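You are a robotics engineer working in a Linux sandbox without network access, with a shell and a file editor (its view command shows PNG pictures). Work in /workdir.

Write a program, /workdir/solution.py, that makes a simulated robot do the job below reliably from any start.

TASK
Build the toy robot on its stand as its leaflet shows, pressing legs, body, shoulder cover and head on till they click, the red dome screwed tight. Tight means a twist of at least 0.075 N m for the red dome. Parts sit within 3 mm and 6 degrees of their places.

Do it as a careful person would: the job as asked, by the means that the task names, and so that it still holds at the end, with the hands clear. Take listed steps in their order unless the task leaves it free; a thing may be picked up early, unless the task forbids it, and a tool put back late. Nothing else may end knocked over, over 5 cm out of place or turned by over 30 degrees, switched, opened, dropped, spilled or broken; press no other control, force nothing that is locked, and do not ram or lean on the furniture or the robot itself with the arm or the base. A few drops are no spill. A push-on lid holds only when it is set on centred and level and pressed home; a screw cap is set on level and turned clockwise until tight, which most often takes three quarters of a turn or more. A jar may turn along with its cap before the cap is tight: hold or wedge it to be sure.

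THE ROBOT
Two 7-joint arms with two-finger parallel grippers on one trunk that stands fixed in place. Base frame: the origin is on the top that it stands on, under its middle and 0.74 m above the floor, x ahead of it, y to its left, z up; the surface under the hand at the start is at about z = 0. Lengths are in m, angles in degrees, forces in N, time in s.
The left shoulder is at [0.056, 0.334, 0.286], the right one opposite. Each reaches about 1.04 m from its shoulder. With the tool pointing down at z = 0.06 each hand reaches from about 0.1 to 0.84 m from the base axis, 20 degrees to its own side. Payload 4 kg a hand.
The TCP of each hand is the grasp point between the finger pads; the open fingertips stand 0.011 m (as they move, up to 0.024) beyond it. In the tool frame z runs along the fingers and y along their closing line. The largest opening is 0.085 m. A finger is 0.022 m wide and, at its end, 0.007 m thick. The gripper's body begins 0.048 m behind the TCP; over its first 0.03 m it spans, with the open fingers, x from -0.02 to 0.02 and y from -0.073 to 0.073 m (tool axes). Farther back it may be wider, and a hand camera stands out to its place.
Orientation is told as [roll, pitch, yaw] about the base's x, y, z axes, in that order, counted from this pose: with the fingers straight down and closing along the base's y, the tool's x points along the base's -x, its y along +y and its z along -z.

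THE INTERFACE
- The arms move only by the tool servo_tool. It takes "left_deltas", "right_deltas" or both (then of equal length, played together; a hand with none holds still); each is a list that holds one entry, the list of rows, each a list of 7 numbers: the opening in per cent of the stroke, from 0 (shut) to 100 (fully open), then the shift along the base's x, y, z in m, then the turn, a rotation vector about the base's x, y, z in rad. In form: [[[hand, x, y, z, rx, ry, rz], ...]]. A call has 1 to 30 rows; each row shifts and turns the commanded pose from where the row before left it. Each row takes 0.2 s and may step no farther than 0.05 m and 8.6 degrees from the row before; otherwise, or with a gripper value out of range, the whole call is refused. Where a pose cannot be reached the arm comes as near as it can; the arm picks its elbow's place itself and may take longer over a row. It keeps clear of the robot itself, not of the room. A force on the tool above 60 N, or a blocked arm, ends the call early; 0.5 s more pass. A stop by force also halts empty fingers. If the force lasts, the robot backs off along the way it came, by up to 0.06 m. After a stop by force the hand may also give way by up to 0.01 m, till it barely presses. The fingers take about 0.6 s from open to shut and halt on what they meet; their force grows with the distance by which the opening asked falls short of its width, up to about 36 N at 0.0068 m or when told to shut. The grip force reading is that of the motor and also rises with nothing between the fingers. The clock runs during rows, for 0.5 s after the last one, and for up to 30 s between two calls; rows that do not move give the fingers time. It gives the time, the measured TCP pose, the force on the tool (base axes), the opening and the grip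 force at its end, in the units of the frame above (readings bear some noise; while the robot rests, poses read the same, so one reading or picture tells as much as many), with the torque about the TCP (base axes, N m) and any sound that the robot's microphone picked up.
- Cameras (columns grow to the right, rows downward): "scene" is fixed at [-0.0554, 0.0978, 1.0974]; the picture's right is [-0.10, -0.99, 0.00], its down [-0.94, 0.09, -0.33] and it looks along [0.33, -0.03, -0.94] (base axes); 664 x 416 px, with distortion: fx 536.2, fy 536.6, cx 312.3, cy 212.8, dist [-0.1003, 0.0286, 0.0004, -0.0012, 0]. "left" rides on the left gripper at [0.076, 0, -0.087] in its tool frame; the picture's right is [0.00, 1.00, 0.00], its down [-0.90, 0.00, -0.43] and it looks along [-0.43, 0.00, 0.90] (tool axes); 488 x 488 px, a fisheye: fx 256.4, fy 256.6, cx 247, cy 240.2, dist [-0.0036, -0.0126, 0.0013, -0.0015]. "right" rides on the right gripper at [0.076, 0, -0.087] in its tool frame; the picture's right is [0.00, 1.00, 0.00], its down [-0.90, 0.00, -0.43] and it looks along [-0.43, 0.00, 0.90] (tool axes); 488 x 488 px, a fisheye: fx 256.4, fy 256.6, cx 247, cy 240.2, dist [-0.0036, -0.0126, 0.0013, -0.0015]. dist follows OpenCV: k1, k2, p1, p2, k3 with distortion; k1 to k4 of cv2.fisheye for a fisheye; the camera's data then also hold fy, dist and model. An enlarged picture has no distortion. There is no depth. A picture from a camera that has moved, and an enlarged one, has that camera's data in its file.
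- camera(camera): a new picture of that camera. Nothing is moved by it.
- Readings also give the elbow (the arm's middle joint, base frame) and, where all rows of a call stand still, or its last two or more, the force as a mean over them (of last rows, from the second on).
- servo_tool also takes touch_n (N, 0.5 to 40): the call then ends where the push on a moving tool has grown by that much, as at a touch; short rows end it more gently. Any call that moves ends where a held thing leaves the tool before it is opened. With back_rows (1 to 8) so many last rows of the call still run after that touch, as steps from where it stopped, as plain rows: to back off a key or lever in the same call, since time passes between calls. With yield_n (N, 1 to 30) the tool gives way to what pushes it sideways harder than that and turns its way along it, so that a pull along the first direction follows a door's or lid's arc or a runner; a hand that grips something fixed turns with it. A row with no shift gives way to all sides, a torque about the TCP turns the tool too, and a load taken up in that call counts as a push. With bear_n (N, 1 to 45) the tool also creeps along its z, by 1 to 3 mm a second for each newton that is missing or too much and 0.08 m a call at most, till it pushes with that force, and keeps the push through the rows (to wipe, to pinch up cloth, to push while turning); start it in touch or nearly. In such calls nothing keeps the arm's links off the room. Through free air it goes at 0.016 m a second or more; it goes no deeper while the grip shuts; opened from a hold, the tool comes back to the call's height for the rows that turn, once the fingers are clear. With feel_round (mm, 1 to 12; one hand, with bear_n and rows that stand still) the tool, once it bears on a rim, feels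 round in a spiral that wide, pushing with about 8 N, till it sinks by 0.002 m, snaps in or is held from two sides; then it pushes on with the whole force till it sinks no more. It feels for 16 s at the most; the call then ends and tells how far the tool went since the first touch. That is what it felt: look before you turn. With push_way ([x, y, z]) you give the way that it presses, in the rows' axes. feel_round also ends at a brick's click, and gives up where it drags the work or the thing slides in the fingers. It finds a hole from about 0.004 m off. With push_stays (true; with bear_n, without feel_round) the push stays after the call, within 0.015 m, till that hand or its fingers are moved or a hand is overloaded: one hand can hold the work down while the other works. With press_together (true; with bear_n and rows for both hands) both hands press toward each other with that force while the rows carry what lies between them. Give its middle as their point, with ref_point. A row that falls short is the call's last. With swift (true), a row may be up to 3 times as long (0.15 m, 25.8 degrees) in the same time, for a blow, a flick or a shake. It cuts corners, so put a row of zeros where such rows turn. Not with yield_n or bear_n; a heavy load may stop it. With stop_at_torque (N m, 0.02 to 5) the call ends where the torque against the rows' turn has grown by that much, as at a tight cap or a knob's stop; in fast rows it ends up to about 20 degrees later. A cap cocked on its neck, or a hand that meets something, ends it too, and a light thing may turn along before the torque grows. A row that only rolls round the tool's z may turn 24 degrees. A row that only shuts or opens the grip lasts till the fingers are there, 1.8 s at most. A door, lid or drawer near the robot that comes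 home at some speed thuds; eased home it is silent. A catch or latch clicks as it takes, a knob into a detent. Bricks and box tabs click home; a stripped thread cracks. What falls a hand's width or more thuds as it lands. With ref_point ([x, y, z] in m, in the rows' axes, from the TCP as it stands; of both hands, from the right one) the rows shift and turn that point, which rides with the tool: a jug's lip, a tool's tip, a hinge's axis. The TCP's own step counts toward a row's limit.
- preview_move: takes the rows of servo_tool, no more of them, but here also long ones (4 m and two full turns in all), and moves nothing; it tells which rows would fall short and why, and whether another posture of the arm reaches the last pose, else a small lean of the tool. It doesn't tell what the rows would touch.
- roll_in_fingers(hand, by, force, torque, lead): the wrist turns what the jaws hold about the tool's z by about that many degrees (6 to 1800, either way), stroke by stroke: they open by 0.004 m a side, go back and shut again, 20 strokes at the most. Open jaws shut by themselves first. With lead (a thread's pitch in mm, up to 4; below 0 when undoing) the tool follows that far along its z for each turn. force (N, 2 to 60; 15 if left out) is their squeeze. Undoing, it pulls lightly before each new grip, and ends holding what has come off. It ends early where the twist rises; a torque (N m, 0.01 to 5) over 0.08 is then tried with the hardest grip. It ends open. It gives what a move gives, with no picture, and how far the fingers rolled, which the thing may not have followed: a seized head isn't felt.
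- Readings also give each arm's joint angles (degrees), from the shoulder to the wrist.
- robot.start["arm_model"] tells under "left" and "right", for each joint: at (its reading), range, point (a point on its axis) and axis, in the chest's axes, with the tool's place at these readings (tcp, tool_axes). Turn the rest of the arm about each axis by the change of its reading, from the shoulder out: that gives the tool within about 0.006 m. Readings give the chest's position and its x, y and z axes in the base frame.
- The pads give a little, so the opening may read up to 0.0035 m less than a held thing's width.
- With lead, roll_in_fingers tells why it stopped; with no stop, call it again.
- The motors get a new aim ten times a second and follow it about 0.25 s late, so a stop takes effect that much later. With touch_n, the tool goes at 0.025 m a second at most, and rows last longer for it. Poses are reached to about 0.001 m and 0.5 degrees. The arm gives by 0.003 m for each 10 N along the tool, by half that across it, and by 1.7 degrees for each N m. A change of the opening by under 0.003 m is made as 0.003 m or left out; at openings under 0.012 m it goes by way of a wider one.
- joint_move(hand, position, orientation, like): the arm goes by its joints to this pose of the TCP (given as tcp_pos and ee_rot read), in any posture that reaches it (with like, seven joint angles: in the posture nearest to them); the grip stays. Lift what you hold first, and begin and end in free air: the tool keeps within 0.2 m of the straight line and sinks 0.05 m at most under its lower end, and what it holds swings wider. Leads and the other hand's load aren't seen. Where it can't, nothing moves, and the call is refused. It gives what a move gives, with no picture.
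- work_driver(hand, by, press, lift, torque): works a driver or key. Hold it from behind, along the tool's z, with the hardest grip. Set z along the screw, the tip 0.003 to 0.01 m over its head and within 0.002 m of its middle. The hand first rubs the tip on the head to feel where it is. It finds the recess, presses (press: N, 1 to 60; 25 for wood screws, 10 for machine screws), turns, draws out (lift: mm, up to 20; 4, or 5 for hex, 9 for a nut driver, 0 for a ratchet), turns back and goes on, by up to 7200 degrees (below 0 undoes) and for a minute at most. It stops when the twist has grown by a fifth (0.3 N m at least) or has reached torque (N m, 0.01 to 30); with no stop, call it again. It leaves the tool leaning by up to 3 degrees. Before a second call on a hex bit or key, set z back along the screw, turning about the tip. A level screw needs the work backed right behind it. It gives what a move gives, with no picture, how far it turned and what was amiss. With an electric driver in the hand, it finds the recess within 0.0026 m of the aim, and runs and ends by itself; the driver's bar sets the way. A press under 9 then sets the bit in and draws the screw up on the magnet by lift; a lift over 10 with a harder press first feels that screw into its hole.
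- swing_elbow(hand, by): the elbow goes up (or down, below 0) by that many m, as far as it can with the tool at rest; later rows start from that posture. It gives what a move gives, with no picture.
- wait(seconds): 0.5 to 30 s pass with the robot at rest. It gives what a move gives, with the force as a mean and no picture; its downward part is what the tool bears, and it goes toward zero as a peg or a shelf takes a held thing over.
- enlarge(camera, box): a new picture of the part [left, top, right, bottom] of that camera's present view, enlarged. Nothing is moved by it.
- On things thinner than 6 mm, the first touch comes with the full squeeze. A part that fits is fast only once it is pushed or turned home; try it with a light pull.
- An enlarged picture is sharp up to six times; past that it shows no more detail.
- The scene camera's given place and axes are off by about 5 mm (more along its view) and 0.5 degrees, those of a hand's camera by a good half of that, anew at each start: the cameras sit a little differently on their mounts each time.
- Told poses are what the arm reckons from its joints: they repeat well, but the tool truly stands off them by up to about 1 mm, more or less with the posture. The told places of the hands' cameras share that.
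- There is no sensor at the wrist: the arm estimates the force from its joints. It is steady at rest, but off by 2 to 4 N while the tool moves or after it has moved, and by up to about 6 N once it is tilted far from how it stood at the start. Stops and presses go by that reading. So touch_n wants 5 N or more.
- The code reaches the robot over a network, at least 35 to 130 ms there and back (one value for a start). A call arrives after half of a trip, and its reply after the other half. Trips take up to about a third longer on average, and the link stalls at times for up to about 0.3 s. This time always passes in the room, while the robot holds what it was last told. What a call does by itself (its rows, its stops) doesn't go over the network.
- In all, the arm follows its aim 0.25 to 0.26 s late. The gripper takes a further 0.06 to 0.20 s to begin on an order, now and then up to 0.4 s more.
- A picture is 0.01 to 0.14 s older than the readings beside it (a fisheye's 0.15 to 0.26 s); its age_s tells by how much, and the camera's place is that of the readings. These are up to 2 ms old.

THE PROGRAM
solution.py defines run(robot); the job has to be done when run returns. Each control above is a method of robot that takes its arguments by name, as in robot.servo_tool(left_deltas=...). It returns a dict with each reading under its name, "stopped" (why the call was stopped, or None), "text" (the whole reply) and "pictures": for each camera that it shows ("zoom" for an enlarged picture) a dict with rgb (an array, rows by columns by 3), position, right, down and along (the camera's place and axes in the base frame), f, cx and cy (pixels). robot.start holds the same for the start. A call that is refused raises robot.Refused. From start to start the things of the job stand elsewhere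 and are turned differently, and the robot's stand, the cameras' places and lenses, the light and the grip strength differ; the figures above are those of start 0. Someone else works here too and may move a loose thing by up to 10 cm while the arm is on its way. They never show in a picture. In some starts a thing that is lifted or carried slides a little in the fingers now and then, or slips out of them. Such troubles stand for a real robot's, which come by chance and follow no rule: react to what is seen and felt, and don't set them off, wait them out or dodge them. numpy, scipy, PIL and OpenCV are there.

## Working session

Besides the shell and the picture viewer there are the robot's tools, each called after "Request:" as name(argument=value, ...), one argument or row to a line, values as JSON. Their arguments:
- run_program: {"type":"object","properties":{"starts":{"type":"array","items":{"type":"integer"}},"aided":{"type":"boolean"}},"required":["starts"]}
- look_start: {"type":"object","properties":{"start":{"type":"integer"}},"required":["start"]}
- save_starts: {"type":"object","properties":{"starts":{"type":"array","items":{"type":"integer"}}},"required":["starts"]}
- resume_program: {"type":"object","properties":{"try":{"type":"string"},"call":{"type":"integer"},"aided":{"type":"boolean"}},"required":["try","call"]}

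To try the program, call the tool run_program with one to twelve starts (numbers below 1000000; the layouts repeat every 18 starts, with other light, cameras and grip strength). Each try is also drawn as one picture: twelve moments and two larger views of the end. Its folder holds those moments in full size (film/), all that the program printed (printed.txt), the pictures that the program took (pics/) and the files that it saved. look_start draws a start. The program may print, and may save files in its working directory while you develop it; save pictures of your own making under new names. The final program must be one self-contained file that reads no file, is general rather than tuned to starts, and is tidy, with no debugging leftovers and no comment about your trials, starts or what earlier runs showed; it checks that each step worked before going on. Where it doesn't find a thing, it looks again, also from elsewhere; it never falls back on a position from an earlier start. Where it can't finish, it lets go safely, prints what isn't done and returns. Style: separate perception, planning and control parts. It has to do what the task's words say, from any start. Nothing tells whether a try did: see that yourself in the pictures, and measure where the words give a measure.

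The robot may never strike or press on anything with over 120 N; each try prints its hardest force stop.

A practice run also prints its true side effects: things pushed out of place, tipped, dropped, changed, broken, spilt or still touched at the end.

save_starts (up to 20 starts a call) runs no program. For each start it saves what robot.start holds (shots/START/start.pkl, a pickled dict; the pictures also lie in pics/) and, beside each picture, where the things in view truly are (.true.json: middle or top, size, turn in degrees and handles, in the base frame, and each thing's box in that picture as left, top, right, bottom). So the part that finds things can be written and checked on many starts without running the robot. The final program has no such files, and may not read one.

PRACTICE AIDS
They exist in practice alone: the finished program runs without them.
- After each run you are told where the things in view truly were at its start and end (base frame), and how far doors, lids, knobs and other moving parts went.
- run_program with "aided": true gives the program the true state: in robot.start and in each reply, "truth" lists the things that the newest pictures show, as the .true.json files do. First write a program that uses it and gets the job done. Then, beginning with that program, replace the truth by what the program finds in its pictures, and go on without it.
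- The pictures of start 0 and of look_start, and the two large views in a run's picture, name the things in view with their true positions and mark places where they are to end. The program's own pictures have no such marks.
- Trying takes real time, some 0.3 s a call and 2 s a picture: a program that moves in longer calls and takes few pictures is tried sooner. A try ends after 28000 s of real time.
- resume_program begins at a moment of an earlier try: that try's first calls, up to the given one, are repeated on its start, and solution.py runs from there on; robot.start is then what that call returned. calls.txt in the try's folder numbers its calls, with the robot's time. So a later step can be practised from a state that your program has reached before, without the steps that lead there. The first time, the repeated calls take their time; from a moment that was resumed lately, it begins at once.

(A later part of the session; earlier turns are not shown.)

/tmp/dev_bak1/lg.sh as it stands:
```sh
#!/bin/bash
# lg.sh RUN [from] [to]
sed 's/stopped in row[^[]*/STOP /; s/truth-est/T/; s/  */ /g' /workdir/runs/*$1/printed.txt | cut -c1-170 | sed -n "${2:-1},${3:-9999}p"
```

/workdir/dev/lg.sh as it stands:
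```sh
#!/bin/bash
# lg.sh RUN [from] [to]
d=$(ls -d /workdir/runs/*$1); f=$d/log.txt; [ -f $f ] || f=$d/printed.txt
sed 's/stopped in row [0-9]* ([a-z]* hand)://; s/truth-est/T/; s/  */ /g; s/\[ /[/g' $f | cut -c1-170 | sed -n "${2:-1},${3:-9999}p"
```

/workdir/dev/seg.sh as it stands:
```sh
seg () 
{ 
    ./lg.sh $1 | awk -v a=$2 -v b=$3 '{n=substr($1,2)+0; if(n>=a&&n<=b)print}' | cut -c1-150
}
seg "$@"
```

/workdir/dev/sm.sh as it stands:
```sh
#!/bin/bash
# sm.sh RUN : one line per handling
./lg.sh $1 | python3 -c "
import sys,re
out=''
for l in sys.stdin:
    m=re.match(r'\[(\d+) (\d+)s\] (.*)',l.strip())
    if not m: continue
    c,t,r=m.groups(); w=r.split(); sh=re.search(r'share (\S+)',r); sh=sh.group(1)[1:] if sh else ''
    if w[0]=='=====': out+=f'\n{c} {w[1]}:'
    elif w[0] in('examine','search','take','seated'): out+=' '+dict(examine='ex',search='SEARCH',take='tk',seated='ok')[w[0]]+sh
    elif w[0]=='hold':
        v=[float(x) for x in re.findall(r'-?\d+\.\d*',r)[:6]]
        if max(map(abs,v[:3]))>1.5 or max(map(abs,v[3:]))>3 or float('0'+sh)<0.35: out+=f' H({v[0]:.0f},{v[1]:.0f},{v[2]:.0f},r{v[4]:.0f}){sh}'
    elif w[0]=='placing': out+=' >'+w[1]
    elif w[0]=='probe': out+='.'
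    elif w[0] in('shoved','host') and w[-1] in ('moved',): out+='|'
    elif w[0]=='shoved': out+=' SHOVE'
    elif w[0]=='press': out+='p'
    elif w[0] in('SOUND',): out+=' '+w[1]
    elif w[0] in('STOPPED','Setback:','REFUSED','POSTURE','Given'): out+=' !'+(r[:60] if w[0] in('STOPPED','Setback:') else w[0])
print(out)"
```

View /workdir/pics/m2.png

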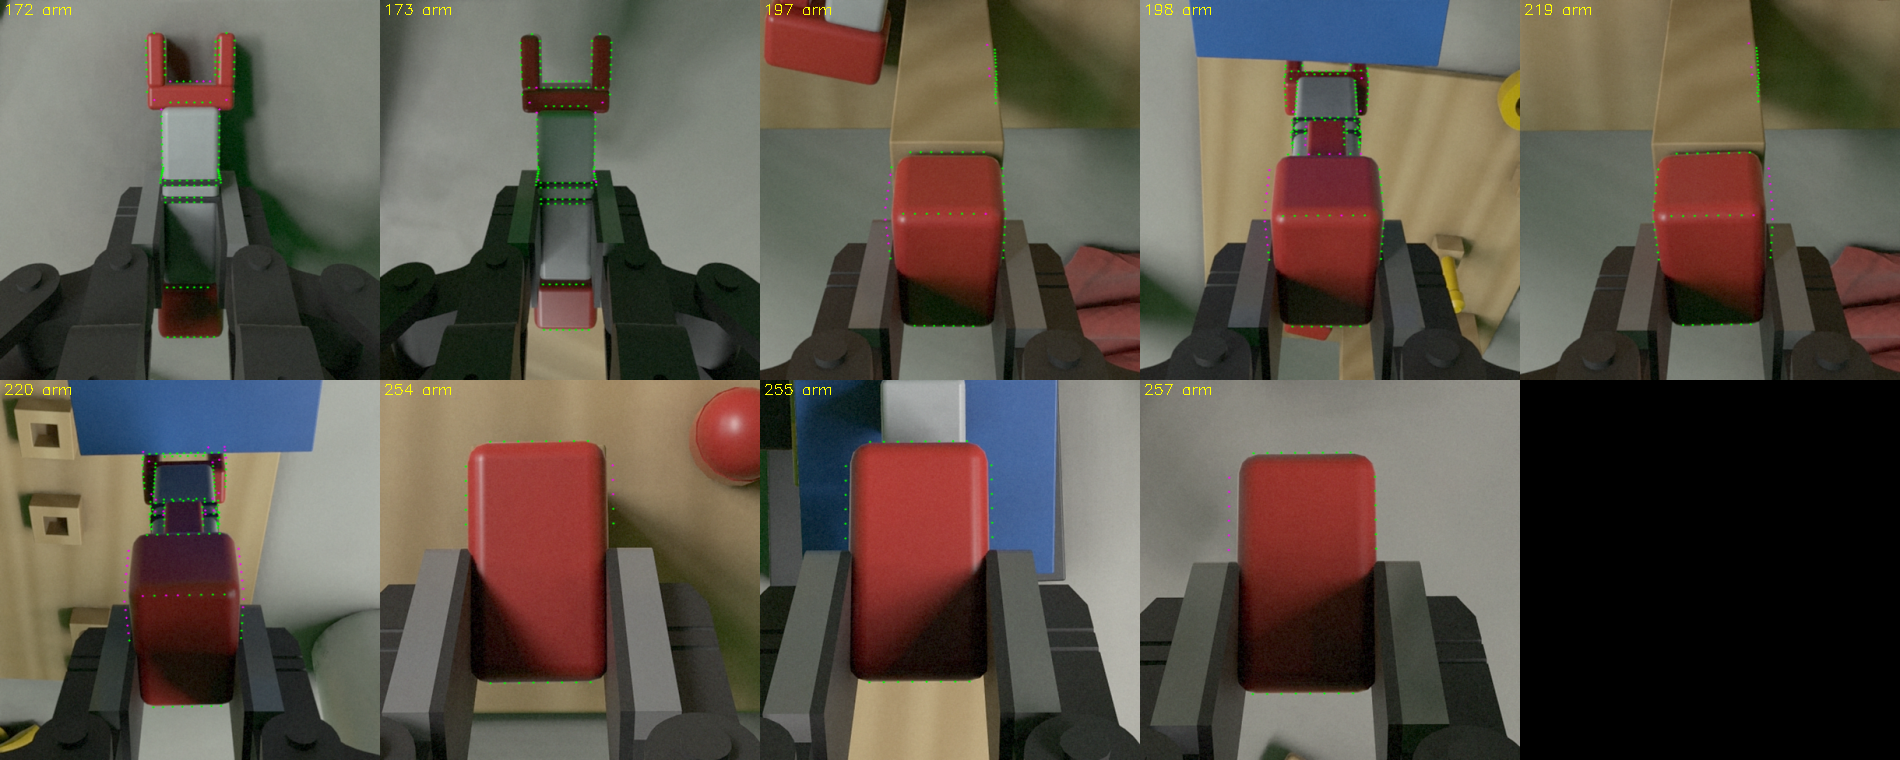

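View /workdir/pics/m.png

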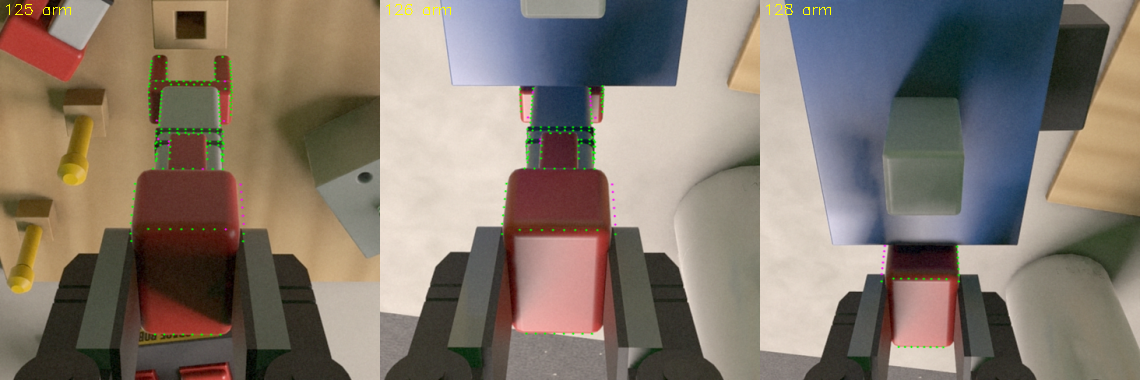

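```bash
cd /workdir/dev; ./seg.sh 031_start35 1600 1660; ./sm.sh 031_start29 | grep -n dome | cut -c1-300; ./lg.sh 031_start29 | grep -B8 -A8 "dome cannot" | head -40 | cut -c1-150; grep -n "class Router" -A75 d_kinematics.py
```

```text
[1600 2164s] examine arm 175 2 [-0.02 0.73 -0.41] [-0.48 -0.77 -0.43] share 0.62 T [-1.54 -0.77 0.11] tilt 76 yaw 30.0
[1615 2192s] take arm 176 3 [-1.47 -2.38 -0.02] [0.14 0.75 -0.18] share 0.60 T [-0.07 1.61 0.13] tilt 76 yaw 30.0 right tilt 46 w 21
[1620 2199s] gripped 0.0199 0.021 [0.56 -0.51 -0.53] [0.09 0.15 0.14]
[1622 2200s] hold arm 177 [0.15 0.44 0.08] [-0.03 0.04 -0.12] share 0.67 T [-0.16 1.44 0.08] tilt 76 yaw 30.0
[1624 2209s] placing body [213.88 80.54 72.43] drop 0 tilt 30
[1626 2210s] hold arm 178 [-1.43 0.03 -0.57] [0.32 -4.69 0.22] share 0.59 T [-0.33 -1.58 -2.7 ] tilt 4 yaw 96.0
[1634 2217s] host body 179 2 [0.01 -2.47 -3.48] [1.38 0.01 1.77] share 0.27 T [8.93 1.58 3.85] tilt 13 yaw 96.0
[1637 2220s] hold arm 180 [-0.15 -0.15 -0.07] [-0.04 -0.74 0.04] share 0.60 T [-0.39 -1.51 -3.39] tilt 1 yaw 97.0
[1639 2223s] Setback: the arm cannot be put anywhere
[1640 2226s] Setback: the arm cannot be put anywhere
[1641 2228s] Setback: the arm cannot be put anywhere
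[1643 2233s] SOUND thud
[1644 2235s] Setback: the arm slid in the fingers
[1644 2235s] ===== arm cpu 177
[1652 2251s] examine arm 181 2 [-47.17 -13.48 9.58] [101.69 123.78 25.83] share 0.21 T [71.26 71.17 -121.88] tilt 98 yaw 177.0
26:1572 dome: ex.54 tk.61 >table H(3,-1,-7,r-6).69 !Setback: the dome cannot be put anywhere !Setback: the dome cannot be put anywhere !Setback: the dome cannot be put anywhere !Setback: the dome slid in the fingers
27:1617 dome: ex.62 tk.65 >head H(0,-0,0,r3).61. !STOPPED the twist at the wrist rose to the torque asked for  !STOPPED the twist at the wrist rose to the torque asked for  ok.67 tk.73
[1572 2431s] ===== dome cpu 197
[1581 2452s] examine dome 184 2 [0.52 1.06 -0.35] [-4.73 3.63 157.55] share 0.54
[1598 2491s] take dome 185 3 [0.38 1.38 1.18] [-0.94 -0.87 0.05] share 0.61 right tilt 1 w 22
[1603 2498s] gripped 0.0217 0.022 [-0.41 -0.12 -0.55] [-0.05 -0.13 0.28]
[1605 2500s] hold dome 186 [-0.14 0.02 -0.11] [0.02 1.67 -0. ] share 0.37
[1608 2512s] placing table [270. 144.37 0. ] drop 0 tilt 2
[1610 2514s] rival [0.53 27.39] [0.59 31.86] 1.24 0.78 8.3
[1610 2514s] hold dome 187 [3.34 -0.62 -6.91] [0.18 -5.56 0. ] share 0.69
[1612 2516s] Setback: the dome cannot be put anywhere
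[1613 2517s] Setback: the dome cannot be put anywhere
[1614 2518s] Setback: the dome cannot be put anywhere
[1617 2524s] Setback: the dome slid in the fingers
[1617 2524s] ===== dome cpu 202
[1625 2541s] examine dome 188 2 [1.43 -1.98 -4.02] [-0.85 6.23 172.81] share 0.62
[1642 2574s] take dome 189 3 [0.06 -1.09 0.42] [0.4 -0.68 0.05] share 0.65 left tilt 2 w 22
[1647 2581s] gripped 0.022 0.022 [0.22 -0.32 -0.15] [-0.14 -0.32 -0.09]
[1649 2582s] hold dome 190 [0.21 -0.13 0.15] [0.35 -0.95 0. ] share 0.58
[1652 2591s] placing head [326.78 551.47 226.91] drop 0 tilt 1
[1654 2592s] hold dome 191 [0.29 -0.35 0.18] [-0.06 3.4 0.01] share 0.61
174:class Router:
175-    """Finds ways in joint space on which the arm, the hand and its load keep clear."""
176-
177-    def __init__(self, chain, obstacles, hand, ends, seed=0):
178-        self.chain, self.obstacles, self.hand = chain, obstacles, hand
179-        self.ends, self.end_gaps = np.array(ends), chain.room(np.array(ends), obstacles, hand)
180-        self.random = np.random.default_rng(seed)
181-
182-    def clear(self, q):
183-        """Two and a half centimetres are kept, less only close to an end of the way that has less."""
184-        away = np.linalg.norm(q[:, None] - self.ends, axis=-1)
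185-        wanted = np.minimum((np.minimum(self.end_gaps, 0.015) - 0.003 + 0.04 * away).min(1), 0.025)
186-        return self.chain.room(q, self.obstacles, self.hand) > wanted
187-
188-    def passable(self, a, b):
189-        q = np.linspace(a, b, int(np.linalg.norm(b - a) / 0.04) + 3)
190-        return self.clear(q[::5]).all() and self.clear(q).all()
191-
192-    def raised(self, q):
193-        """Postures near q with the tool higher up."""
194-        tool, found = self.chain.forward(q[None])[2][0], []
195-        for way in (EZ, unit(EZ - 0.5 * EX), unit(EZ - tool[:3, 2])):
196-            steps = [q]
197-            for height in np.arange(0.03, 0.25, 0.03):
198-                step = self.chain.follow(steps[-1], [shifted(tool, way * height)])
199-                if step is None:
200-                    break
201-                steps.append(step[-1])
202-            found += steps[2::3]
203-        return [v for v in found if self.passable(q, v)][:5]
204-
205-    def route(self, roundabout=False):
206-        """The postures to pass, from after the first end to the last; None if no way is found."""
207-        start, goal = self.ends
208-        if not roundabout and self.passable(start, goal):
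209-            return [goal]
210-        firsts, lasts = [[]] + [[v] for v in self.raised(start)], [[]] + [[v] for v in self.raised(goal)]
211-        ways = sorted(([start] + a + b + [goal] for a in firsts for b in lasts if a or b), key=self.length)
212-        for way in [] if roundabout else ways:
213-            if all(self.passable(a, b) for a, b in zip(way[:3], way[1:])):
214-                return way[1:]
215-        return self.search([[start] + a for a in firsts], [[goal] + b for b in lasts], roundabout)
216-
217-    @staticmethod
218-    def length(way):
219-        return np.abs(np.diff(way, axis=0)).max(1).sum() + 0.3 * len(way)
220-
221-    def waypoints(self, count=150):
222-        """Easy postures with the tool high over the table and pointing nearly down."""
223-        places = self.chain.forward(self.ends)[2][:, :3, 3]
224-        low, high = (0.15, places[:, 1].min() - 0.1, 0.2), (0.45, places[:, 1].max() + 0.1, 0.45)
225-        R = turn(EZ, self.random.uniform(0, 360, count)) @ rot(self.random.normal(size=(count, 3)) * 0.25) @ TOOL_DOWN
226-        _, q, awkward = self.chain.postures(pose(R, self.random.uniform(low, high, (count, 3))), 10.0)
227-        q = q[awkward < 0.6]
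228-        return q[self.clear(q)]
229-
230-    def search(self, from_start, from_goal, roundabout):
231-        """Grows a tree of ways from each end through easy postures until the two meet."""
232-        for q in sorted(self.waypoints(), key=lambda q: self.length([self.ends[0], q, self.ends[1]]))[:60]:
233-            links = []
234-            for tree in (from_start, from_goal):
235-                nearest = sorted(tree, key=lambda way: np.linalg.norm(way[-1] - q))[:3]
236-                links.append(next((way + [q] for way in nearest if self.passable(way[-1], q)), None))
237-                tree += links[-1:] if links[-1] else []
238-            if all(links):
239-                way = links[0] + links[1][-2::-1]
240-                return (way if roundabout else self.shorten(way))[1:]
241-        return None
242-
243-    def shorten(self, way):
244-        k = 1
245-        while k < len(way) - 1:
246-            if self.passable(way[k - 1], way[k + 1]):
247-                del way[k]
248-            else:
249-                k += 1
```

```bash
cd /workdir/dev; wc -l *.py; cat mk.sh; cat c_track.py
```

```text
   179 a_geometry.py
   102 b_models.py
   194 b_shapes.py
   200 c_fit.py
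   453 c_search.py
    96 c_track.py
   258 d_kinematics.py
    91 devfit.py
    24 dv.py
    80 e_grasps.py
   436 e_plan.py
     7 ed.py
   159 f_hand.py
    11 fake.py
   216 g_crew.py
   409 h_build.py
    45 lib0.py
    10 show.py
    14 t_cal.py
    28 t_detect.py
    19 t_diag.py
    19 t_fail.py
    29 t_hold.py
    13 t_hold2.py
    31 t_hold3.py
    25 t_hold4.py
    24 t_hold5.py
    13 t_miss.py
    20 t_pick.py
    35 t_plan.py
    15 t_view.py
    25 tri.py
    58 x_dev.py
    81 x_hooks.py
    40 x_survey.py
  3459 total
#!/bin/bash
# mk.sh [state file to resume from] [extra dev file]
cd /workdir/dev
cat a_geometry.py b_shapes.py b_models.py c_fit.py c_search.py c_track.py d_kinematics.py e_grasps.py e_plan.py f_hand.py g_crew.py h_build.py x_hooks.py $2 > ../solution.py
echo "RESUME = '$1'" >> ../solution.py
python3 -m pyflakes ../solution.py 2>/dev/null | grep -v "imported but unused"; python3 -c "compile(open('/workdir/solution.py').read(),'s','exec')"


# ======================================================================================================================
# Perception: keeping track of things that have been found
# ======================================================================================================================

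def sure(thing):
    return thing.share > SURE.get(thing.kind, 0.45)


def refit(thing, views, others, prior, spread=0.002):
    """The thing where the views show it, near where it is believed to be."""
    blockers = boxes_of(others)
    T = fit(thing.shape, thing.pose, views, blockers, spread, prior)[0]
    return Thing(thing.kind, T, evidence(thing.shape, T, views, blockers)[0])


def reconsider(thing, views, others):
    """The best fit of the thing and of the poses that look like its own."""
    def weight(option):
        return evidence(option.shape, option.pose, views, boxes_of(others))[1]

    poses = lookalikes(thing.shape, thing.pose)
    poses = poses[poses[:, 2, 2] > 0.99] if thing.kind in FURNISHINGS else poses
    return max((refit(Thing(thing.kind, T), views, others, resting(thing.kind), 0.003) for T in poses), key=weight)


def toy_on(stand, parts):
    """The stand with the parts that are built on it, as one thing."""
    SHAPES['toy'] = Shape(*[piece.moved(inverse(stand.pose) @ thing.pose) for thing in [stand, *parts]
                            for piece in thing.shape.pieces], step=3.0)
    return Thing('toy', stand.pose)


def nearby(thing, views, others, random):
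    """The best fit of the thing within a few centimetres."""
    T = jiggled(thing.shape, np.repeat(thing.pose[None], 40000, 0), 0.01, 20, random, thing.kind in FURNISHINGS)
    return max([thing, *best_fits(thing.kind, T, views, others, random, 1, 60)], key=lambda option: option.share)


def showing(things, view, others):
    """The share of the things' edges that a view shows just where they are believed to be, and their number."""
    found, expected = np.sum([edges_found(thing.shape, thing.pose, view, boxes_of(others)) for thing in things], 0)
    return found / (expected + 8), found


class Imprint:
    """The edges of a held thing just where a first view showed them; later views are compared with that."""

    def __init__(self, thing, view, others):
        self.shape, self.edges, self.middle, self.others = thing.shape, thing.shape.edges, thing.shape.middle, others
        outline = Outline(thing.shape, thing.pose, view, boxes_of(others))
        (miss, quality), across = outline.match(0.0007), unit(outline.pulls()) @ thing.pose[:3, :3]
        self.points = [column[quality > 0.25] for column in (outline.index, outline.local + miss[:, None] * across,
                                                             outline.outward[:, None] * across)]

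    def silhouette(self, _eye):
        return self.points

    def recurring(self, T, view):
        """The share of the edges that a view shows again if the thing has the pose T."""
        outline = Outline(self, T, view, boxes_of(self.others))
        found = (outline.match(0.00015)[1] > 0.12) @ outline.weight if len(outline) > 3 else 0.0
        return found / (max(outline.weight.sum(), 0.5 * len(self.points[0])) + 1)

    def slides(self, T, tool, view):
        """The poses that suit the view best, of those that a slide and a turn between the pads would give."""
        axes, centre = tool[:3, :3], tool[:3, 3]
        shifts = np.stack(np.meshgrid(np.arange(-15, 16), 0, np.arange(-15, 16)), -1).reshape(-1, 3) * MM @ axes.T
        R = turn(axes[:, 1], np.arange(-39.0, 40, 3))[:, None]
        T = pose(R, centre + shifts - R @ centre).reshape(-1, 4, 4) @ T
        return distinct(self.shape, T[np.argsort(-resemblance(self.shape, T, [view]))[:400]], 10, 0.002, 10)

    def follow(self, T, tool, view):
        """The pose that a view shows; the farther it is from the pose T, the better it has to suit."""
        def worth(option):
            turned, moved = angle(inverse(T) @ option), apart(self.shape, T, option)
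            return self.recurring(option, view) - min(0.025 * turned, 0.08) - min(10 * moved, 0.08)

        def fitted(start, spread, degrees, deep=0.05 * MM):
            prior = held_belief(tool, carry(T, [self.middle])[0] - view.eye, degrees, deep)
            return fit(self, start, [view], boxes_of(self.others), spread, prior)[0]

        options = [T, fitted(T, 0.001, 0.03), fitted(T, 0.002, 0.03)]
        options += [fitted(max(options, key=worth), 0.002, 2.0)]
        if max(map(worth, options)) < 0.68:
            options += [fitted(start, 0.0012, 4.0, 0.003) for start in self.slides(T, tool, view)]
        note('follow', np.round([self.recurring(option, view) for option in options], 2), np.argmax(list(map(worth, options))))
        return max(options, key=worth)


def held_belief(tool, sight, degrees, deep=0.05 * MM):
    """How a held thing may have moved: it turns about the closing line only, and one view shows little of its depth."""
    prior = belief(0.001, (min(degrees, 0.5), degrees, min(degrees, 0.5)), tool[:3, :3])
    prior[:3, :3] += np.outer(unit(sight), unit(sight)) * (1 / deep ** 2 - 1 / 0.001 ** 2)
    return prior
```

```bash
cd /workdir/dev; cat h_build.py
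```

```text
# ======================================================================================================================
# Control: taking, putting down and fitting one part
# ======================================================================================================================

TWIST, PRESS, CLICK = 0.12, 14.0, 30.0
SURROUNDINGS = Boxes.spanning((-0.04, 0.04, -0.04, 0.04, -0.02, 0.01)).corners()


class Astray(Setback):
    """What a part is to be fitted to is not where it should be."""


class Fitter:
    """The handling of single parts; each move is checked by sight or touch."""

    def __init__(self, crew, scout):
        self.crew, self.scout, self.bench = crew, scout, crew.bench

    def grip(self, part, pick):
        """Goes to a part, makes sure that it is still there and closes the fingers on it."""
        hand, width = self.crew.engage(pick.arm.side), grasps_of(part.shape).widths[pick.grasp]
        part.pose = pick.pose
        if not self.crew.travel(hand, pick.posture):
            raise Setback(f'there is no way to the {part.kind}')
        views = self.scout.side_views(hand, [part], part.middle) + [hand.look_at(part.hull)]
        found = refit(part, views, self.bench.others(part), belief(0.001, 0.7))
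        hook('take', self, part, found, views, pick, width)
        if found.share < min(0.4, 0.7 * part.share) or apart(part.shape, found.pose, part.pose) > 0.006:
            raise Setback(f'the {part.kind} is no longer where it was')
        part.become(found)
        tool, start, hand.opening = part.pose @ pick.hold, hand.tool, width + PLAY
        if hand.approach(tool, -tool[:3, 2], (0.045, 0.03)) and hand.approach(tool, -tool[:3, 2], (0.015, 0), 0.004, 8):
            hand.set_opening(0.0)
            off = inverse(tool) @ hand.tool
            note('gripped', hand.width, width, off[:3, 3] / MM, np.degrees(rotvec(off[:3, :3])))
            if max(width - 0.005, 0.0012) < hand.width < width + 0.002:
                hand.hold = pick.hold @ pose(rot(rotvec(off[:3, :3]) * EY), off[:3, 3] * (1 - EY))
                return hand
            hand.set_opening(max(width, hand.width) + PLAY)
        hand.glide(start, 0.012)
        raise Setback(f'the fingers did not get a proper hold of the {part.kind}')

    def take(self, part, pick):
        """Grips a part and notes how it looks in the fingers."""
        hand = self.grip(part, pick)
        hand.load = part
        view = hand.look_at(part.hull)
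        hand.watch = Watch(part, hand.tool, view, self.bench.others(part))
        hook('hold', self, hand, hand.watch.first, view)
        part.pose, hand.hold = hand.watch.first.pose, inverse(hand.watch.first.pose) @ hand.tool

    def lift(self, hand):
        if hand.glide(shifted(hand.tool, STANDOFF * EZ), 0.01)['stopped']:
            raise Setback(f'the {hand.load.kind} did not come up')

    def check_hold(self, hand, planned, view=None, least=0.0):
        """Sees whether the load has shifted in the fingers by more than the least, and too far from the plan."""
        part, view = hand.load, view or hand.look_at(hand.load.hull)
        found = hand.watch.locate(part, hand.tool, view)
        hook('hold', self, hand, found, view)
        if apart(part.shape, found.pose, part.pose) > least:
            part.pose, hand.hold = found.pose, inverse(found.pose) @ hand.tool
        if apart(part.shape, part.pose, hand.tool @ inverse(planned)) > 0.005:
            raise Setback(f'the {part.kind} slid in the fingers')

    def let_go(self, hand):
        """Opens the fingers a little and draws the hand back."""
        hand.load = None
        hand.set_opening(min(hand.width + PLAY, STROKE))
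        tool = hand.tool
        hand.glide(shifted(tool, -STANDOFF * tool[:3, 2]), 0.012)

    def shove(self, part, push):
        """Slides a part along with the shut fingers."""
        hand = self.crew.engage(push.arm.side)
        if not self.crew.travel(hand, push.posture):
            raise Setback(f'there is no way to the {part.kind}')
        hand.set_opening(0.0)
        back = -push.tool[:3, 2]
        if hand.approach(push.tool, back, (0.03,)) and hand.approach(push.tool, back, (0.01, 0), 0.004, 8):
            hand.approach(push.tool, push.way, (1,), 0.003)
            part.pose = shifted(part.pose, (hand.tool - push.tool)[:3, 3] * (1 - EZ) - 0.004 * unit(push.way))
            hand.glide(shifted(hand.tool, -0.003 * unit(push.way)))
        note('shoved', push.way / MM, (hand.tool - push.tool)[:3, 3] / MM)
        hand.glide(shifted(hand.tool, STANDOFF * back), 0.012)

    def deliver(self, hand, itinerary, pick, aside=False):
        """Brings the load to the best place for it; gives the seat if that was one."""
        part, planned = hand.load, hand.hold
        placing = itinerary.destination(pick._replace(hold=planned, posture=hand.posture), aside)
        if placing is None or not self.crew.travel(hand, placing.posture):
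            raise Setback(f'the {part.kind} cannot be put anywhere')
        hook('placing', self, hand, placing)
        hover = hand.tool
        try:
            self.check_hold(hand, planned)
            (self.insert if placing.seat else self.put_down)(hand, placing, planned)
        except Setback as setback:
            if isinstance(setback, Slip):
                part.pose, part.share = placing.pose, 0.1
            hand.glide(shifted(hand.tool, max((hover - hand.tool)[2, 3], 0.0) * EZ), 0.01)
            raise
        return placing.seat

    def put_down(self, hand, placing, planned):
        part = hand.load
        if not hand.approach(placing.pose @ hand.hold, EZ, (0.012,)):
            self.bench.clutter = Boxes.join([self.bench.clutter, part.shape.boxes.at(placing.pose)])
            raise Setback(f'something lies where the {part.kind} was to go')
        self.check_hold(hand, planned)
        if hand.approach(placing.pose @ hand.hold, EZ, (0.006,)):
            hand.approach(placing.pose @ hand.hold, EZ, (-0.002,), 0.001, 5)
        note('put down', (part.pose - placing.pose)[:3, 3] / MM, hand.reading('contact_force'))
        self.let_go(hand)
        part.pose = placing.pose

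    def insert(self, hand, placing, planned):
        """Measures the seat, feels the load into it and lets go."""
        part, seat, doubt = hand.load, placing.seat, Doubt()
        for _ in range(5):
            views, hover = self.scout.side_views(hand, seat.hosts, seat.mouths.mean(0)), hand.tool
            self.measure(seat, part, views, belief((0.002, 0.002, 0.001), (1.0, 1.0, 2.0)), 0.003)
            if hand.approach(placing.pose @ hand.hold, EZ, (seat.joint.entry + 0.008,)):
                if self.feel_in(hand, placing, planned, views, doubt):
                    break
            hand.glide(hover, 0.01)
        else:
            raise Astray(f'the {part.kind} does not go in')
        self.leave(hand, placing)

    def leave(self, hand, placing):
        """Lets go of a load that is on its seat; the dome is screwed down first."""
        part = hand.load
        if part.kind == 'dome':
            self.screw(hand, placing.seat)
        self.let_go(hand)
        part.pose = placing.pose

    def push_on(self, hand, seat):
        """Sets a load straight that has gone some way into its seat; tells whether it then went home."""
        part = hand.load
        placing = Placing(seat, inverse(seat.pose) @ part.shape.likest(seat.pose, part.pose), 0.0)
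        home, clicks = placing.pose @ hand.hold, hand.clicks
        hand.glide(shifted(home, (seat.offset(part)[2] + seat.joint.entry) * EZ), 0.002)
        if self.press_home(hand, home, placing, clicks):
            self.leave(hand, placing)
            return True
        self.back_off(hand, seat)
        return False

    def measure(self, seat, part, views, prior, spread):
        """Brings the poses of a seat's hosts up to date."""
        for host in seat.hosts if views else ():
            found = refit(host, views, self.bench.others(host, part), prior, spread)
            hook('host', self, host, found, views)
            if found.share < 0.25:
                raise Astray(f'the {host.kind} is not where it should be')
            host.become(found)

    def look_in(self, hand, seat):
        """A view of the load and of its seat."""
        return hand.look_at(np.concatenate([hand.load.hull, seat.mouths.mean(0) + SURROUNDINGS]))

    def feel_in(self, hand, placing, planned, views, doubt):
        """Lowers the load onto its seat, spot after spot while the hosts stay put; tells whether it went home."""
        part, seat, entry = hand.load, placing.seat, placing.seat.joint.entry
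        view, others = self.look_in(hand, seat), self.bench.others(*seat.hosts)
        self.check_hold(hand, planned, view)
        self.measure(seat, part, views + [view], belief(0.001, 1.0), 0.001)
        doubt.renew(unit(seat.mouths.mean(0) - view.eye))
        shown = showing(seat.hosts, view, others)[0]
        for _ in range(8):
            home, clicks = placing.pose @ hand.hold, hand.clicks
            tool = shifted(home, doubt.likeliest())
            if hand.approach(tool, EZ, (entry + 0.008, entry + 0.005)):
                hand.approach(tool, EZ, (entry + 0.0025, placing.drop or -0.003), 0.001, 6)
            landing = (hand.tool - home)[:3, 3]
            note('probe', doubt.likeliest()[:2] / MM, landing / MM, 'entry', entry / MM, f'shown {shown:.2f}')
            if landing[2] < entry - 0.003 and self.press_home(hand, home, placing, clicks):
                return True
            doubt.rule_out(landing)
            view = self.back_off(hand, seat)
            stayed = showing(seat.hosts, view, others)[0] > 0.6 * shown
            hand.glide(shifted(hand.tool, max(entry + 0.008 - (hand.tool - home)[2, 3], 0.0) * EZ), 0.005)
            if not stayed:
                note('host moved')
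                break
            self.check_hold(hand, planned, least=0.0008)
        return False

    def back_off(self, hand, seat):
        """Raises the load a little and gives a view of its seat; if the hosts come along, it leaves the load there."""
        part, low, others = hand.load, hand.tool, self.bench.others(*seat.hosts)
        hand.glide(shifted(low, 0.003 * EZ))
        view, tool = self.look_in(hand, seat), hand.tool
        hosts = [refit(host, [view], others, belief(0.003, 2.0), 0.003) for host in seat.hosts]
        hand.glide(shifted(tool, 0.0035 * EZ))
        view = self.look_in(hand, seat)
        risen = [Thing(host.kind, hand.tool @ inverse(tool) @ host.pose) for host in hosts]
        note('backed off', showing(risen, view, others)[1], showing(hosts, view, others)[1])
        if showing(risen, view, others)[1] > 1.1 * showing(hosts, view, others)[1] + 3:
            hand.glide(low)
            self.let_go(hand)
            raise Astray(f'the {part.kind} is stuck')
        return view

    def press_home(self, hand, home, placing, clicks):
        """Presses a load that has entered its seat till it clicks or is down; tells whether it got there."""
        def height():
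            return (hand.tool - home)[2, 3] - placing.drop

        clicking = placing.seat.joint.clicks
        if hand.load.kind == 'dome' or not (clicking or height() > 0.001):
            return True
        for force in (CLICK, 1.3 * CLICK) if clicking else (PRESS,):
            reply = hand.play(np.zeros((10, 6)), bear_n=force, push_way=[0, 0, -1])
            note('press', force, reply['stopped'], (hand.tool - home)[:3, 3] / MM, hand.reading('contact_force'))
            if hand.clicks > clicks:
                return True
        return height() < 0.003

    def screw(self, hand, seat):
        """Turns the dome down from straight above until the twist has twice shown it to be tight."""
        hand.load, place, tight = None, np.r_[seat.mouths[0, :2], hand.tool[2, 3] - 0.002], 0
        hand.set_opening(hand.width + PLAY)
        for _ in range(6):
            hand.approach(pose(align(hand.tool[:3, 2], -EZ) @ hand.tool[:3, :3], place), EZ, (0.004, 0.002, 0))
            reply = hand.call(hand.robot.roll_in_fingers, hand=hand.side, by=720, force=15, torque=TWIST, lead=1.0)
            note('screw', (hand.tool[:3, 3] - place) / MM, reply['stopped'], reply.get('fingers rolled'), hand.width)
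            hand.opening, tight = hand.width, tight + ('twist' in (reply['stopped'] or ''))
            if tight == 2:
                return
        raise Setback('the dome does not come tight')

    def straighten(self, part, pick, bearing):
        """Turns a seated part to a bearing, past it both ways so that what it sits on comes round, too."""
        hand = self.grip(part, pick)
        level = part.pose
        for degrees in (3.5, -3.5, 0.0):
            R = turn(EZ, bearing + degrees - heading(level[:3, 0]))
            part.pose = pose(R @ level[:3, :3], level[:3, 3])
            hand.glide(part.pose @ hand.hold)
        self.let_go(hand)


# ======================================================================================================================
# Control: the job, step by step
# ======================================================================================================================

class Builder:
    """Works through the leaflet and takes a step up again after a setback."""

    PATIENCE = 16

    def __init__(self, robot):
        self.bench = Bench()
        self.crew = Crew(robot, self.bench)
        self.scout, self.arms = Scout(self.crew), list(self.crew.arms.values())
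        self.fitter, self.fitted = Fitter(self.crew, self.scout), {kind: [] for kind in LEAFLET}
        self.handlings, self.failed, self.doubtful = collections.Counter(), collections.defaultdict(list), False

    def undone(self):
        return [kind for kind in LEAFLET if len(self.fitted[kind]) < COUNTS[kind]]

    def step(self):
        """The kind of part that is next, and how many of them are fitted."""
        kind = (self.undone() or ['stand'])[0]
        return kind, len(self.fitted[kind])

    def postures(self):
        return {side: hand.posture for side, hand in self.crew.hands.items()}

    def build(self):
        if not self.bench.things:
            self.scout.survey()
        self.fitted['stand'] = self.bench.of_kind('stand')
        while self.undone() or self.doubtful:
            kind, _ = step = self.step()
            if self.handlings[step] > self.PATIENCE:
                raise Setback(f'the {kind} could not be fitted')
            hook('step', self, kind)
            self.handlings[step] += 1
            try:
                if self.doubtful:
                    self.review()
                else:
                    self.advance(kind, self.handlings[step] - 1)
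                    self.doubtful = not self.undone()
            except Setback as setback:
                print('Setback:', setback)
                self.doubtful |= isinstance(setback, (Astray, Slip))

    def loose(self, kind):
        """The loose parts of a kind; one that has not been seen yet stands in as lost."""
        if len(self.bench.of_kind(kind)) < COUNTS[kind]:
            self.bench.things.append(Thing(kind, pose(p=(0.3, 0.2, -0.2)), 0.0))
        return [part for part in self.bench.of_kind(kind) if part not in self.fitted[kind]]

    def advance(self, kind, handled):
        """Brings a part of this kind to its seat, or to a place from which it can be gripped better."""
        joint, hemmed = LEAFLET[kind], []
        for part in filter(self.scout.examine, self.loose(kind)):
            seats = [seat for seat in seats_on(kind, joint, self.fitted[joint.host])
                     if not seat.taken(kind, self.bench, part)]
            for seat in seats:
                if not joint.clicks and kind != 'dome' and seat.holds(part):
                    return self.tick_off(part, seat)
            caught = [seat for seat in seats if seat.has_caught(part)]
            itinerary = Itinerary(self.bench, self.arms, part, caught or seats,
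                                  DEAD_END if caught else REGRASP + handled, self.failed[kind])
            pick = itinerary.pick(part.pose, self.postures(), self.crew.active)
            if pick:
                return self.handle(part, itinerary, pick, seats)
            hemmed.append(part)
        self.failed[kind].clear()
        for part in hemmed:
            push = shove_for(self.bench, self.arms, part, self.postures())
            if push:
                return self.fitter.shove(part, push)
        self.handlings[self.step()] += 3
        raise Setback(f'no {kind} was found that can be gripped')

    def handle(self, part, itinerary, pick, seats):
        hand = self.crew.hands[pick.arm.side]
        self.bench.things.sort(key=lambda thing: thing is not part)
        self.failed[part.kind].append(pick)
        try:
            self.fitter.take(part, pick)
            seat = pick.placing.seat
            if not (seat in seats and seat.has_caught(part) and self.fitter.push_on(hand, seat)):
                self.fitter.lift(hand)
                seat = self.fitter.deliver(hand, itinerary, pick)
        finally:
            self.set_aside(hand, itinerary, pick)
        self.failed[part.kind].pop()
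        if seat in seats:
            views = self.scout.side_views(hand, [part], part.middle) + [hand.look_at(part.hull)]
            if not (self.is_seated(part, views) or seat.joint.clicks or part.kind == 'dome'):
                raise Setback(f'the {part.kind} does not sit in its place')
            self.tick_off(part, seat)

    def tick_off(self, part, seat):
        part.pose = part.shape.likest(part.pose, seat.pose)
        self.fitted[part.kind].append(part)
        if part.kind == 'dome':
            self.straighten()

    def set_aside(self, hand, itinerary, pick):
        """Puts down what the hand still holds."""
        for _ in range(3):
            try:
                if hand.load:
                    hand.rest()
                    self.fitter.deliver(hand, itinerary, pick, aside=True)
            except Setback as setback:
                print('Setback:', setback)
        if hand.load:
            hand.glide(shifted(hand.tool, -hand.load.hull[:, 2].min() * EZ), 0.005, touch_n=5)
            self.fitter.let_go(hand)

    def is_seated(self, part, views):
        found = refit(part, views, self.bench.others(part), belief(0.002, 2.0), 0.004)
        hook('seated', self, part, found, views)
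        if found.share < 0.25 or np.linalg.norm(found.middle - part.middle) > 0.004:
            return False
        part.become(found)
        return True

    def straighten(self):
        """Turns the toy, which the dome's twist has taken along as far as its joints have play, to face the front."""
        (head,), seats = self.fitted['head'], seats_on('head', LEAFLET['head'], self.fitted['cover'])
        pick = Itinerary(self.bench, self.arms, head, seats, DEAD_END).pick(head.pose, self.postures(), self.crew.active)
        if pick:
            self.fitter.straighten(head, pick, heading(self.fitted['stand'][0].pose[:3, 0]))

    def review(self):
        """Finds the stand again with what is built on it; a part that has come off it counts as loose again."""
        stand, parts = self.fitted['stand'][0], [part for kind in LEAFLET for part in self.fitted[kind]]
        toy = toy_on(stand, parts)
        if not self.scout.examine(toy, [stand, *parts]):
            self.handlings[self.step()] += 3
            raise Astray('the stand was not found')
        for thing in [*parts, stand]:
            thing.pose = toy.pose @ inverse(stand.pose) @ thing.pose
        for part in parts:
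            joint = LEAFLET[part.kind]
            if not (joint.clicks or self.fitted.get(joint.keeper)):
                if not self.is_seated(part, self.scout.views_of(part, heading(stand.pose[:3, 1]))):
                    self.fitted[part.kind].remove(part)
        self.doubtful = False

    def finish(self):
        """Takes the hands away and tells what is not done."""
        if self.undone():
            print('Not done:', ', '.join(self.undone()))
        if self.crew.active:
            self.crew.park(self.crew.hands[self.crew.active])


def run(robot):
    builder = Builder(robot)
    for stage in (builder.build, builder.finish):
        try:
            stage()
        except Setback as setback:
            print('Given up:', setback)
    hook('end', builder)
```

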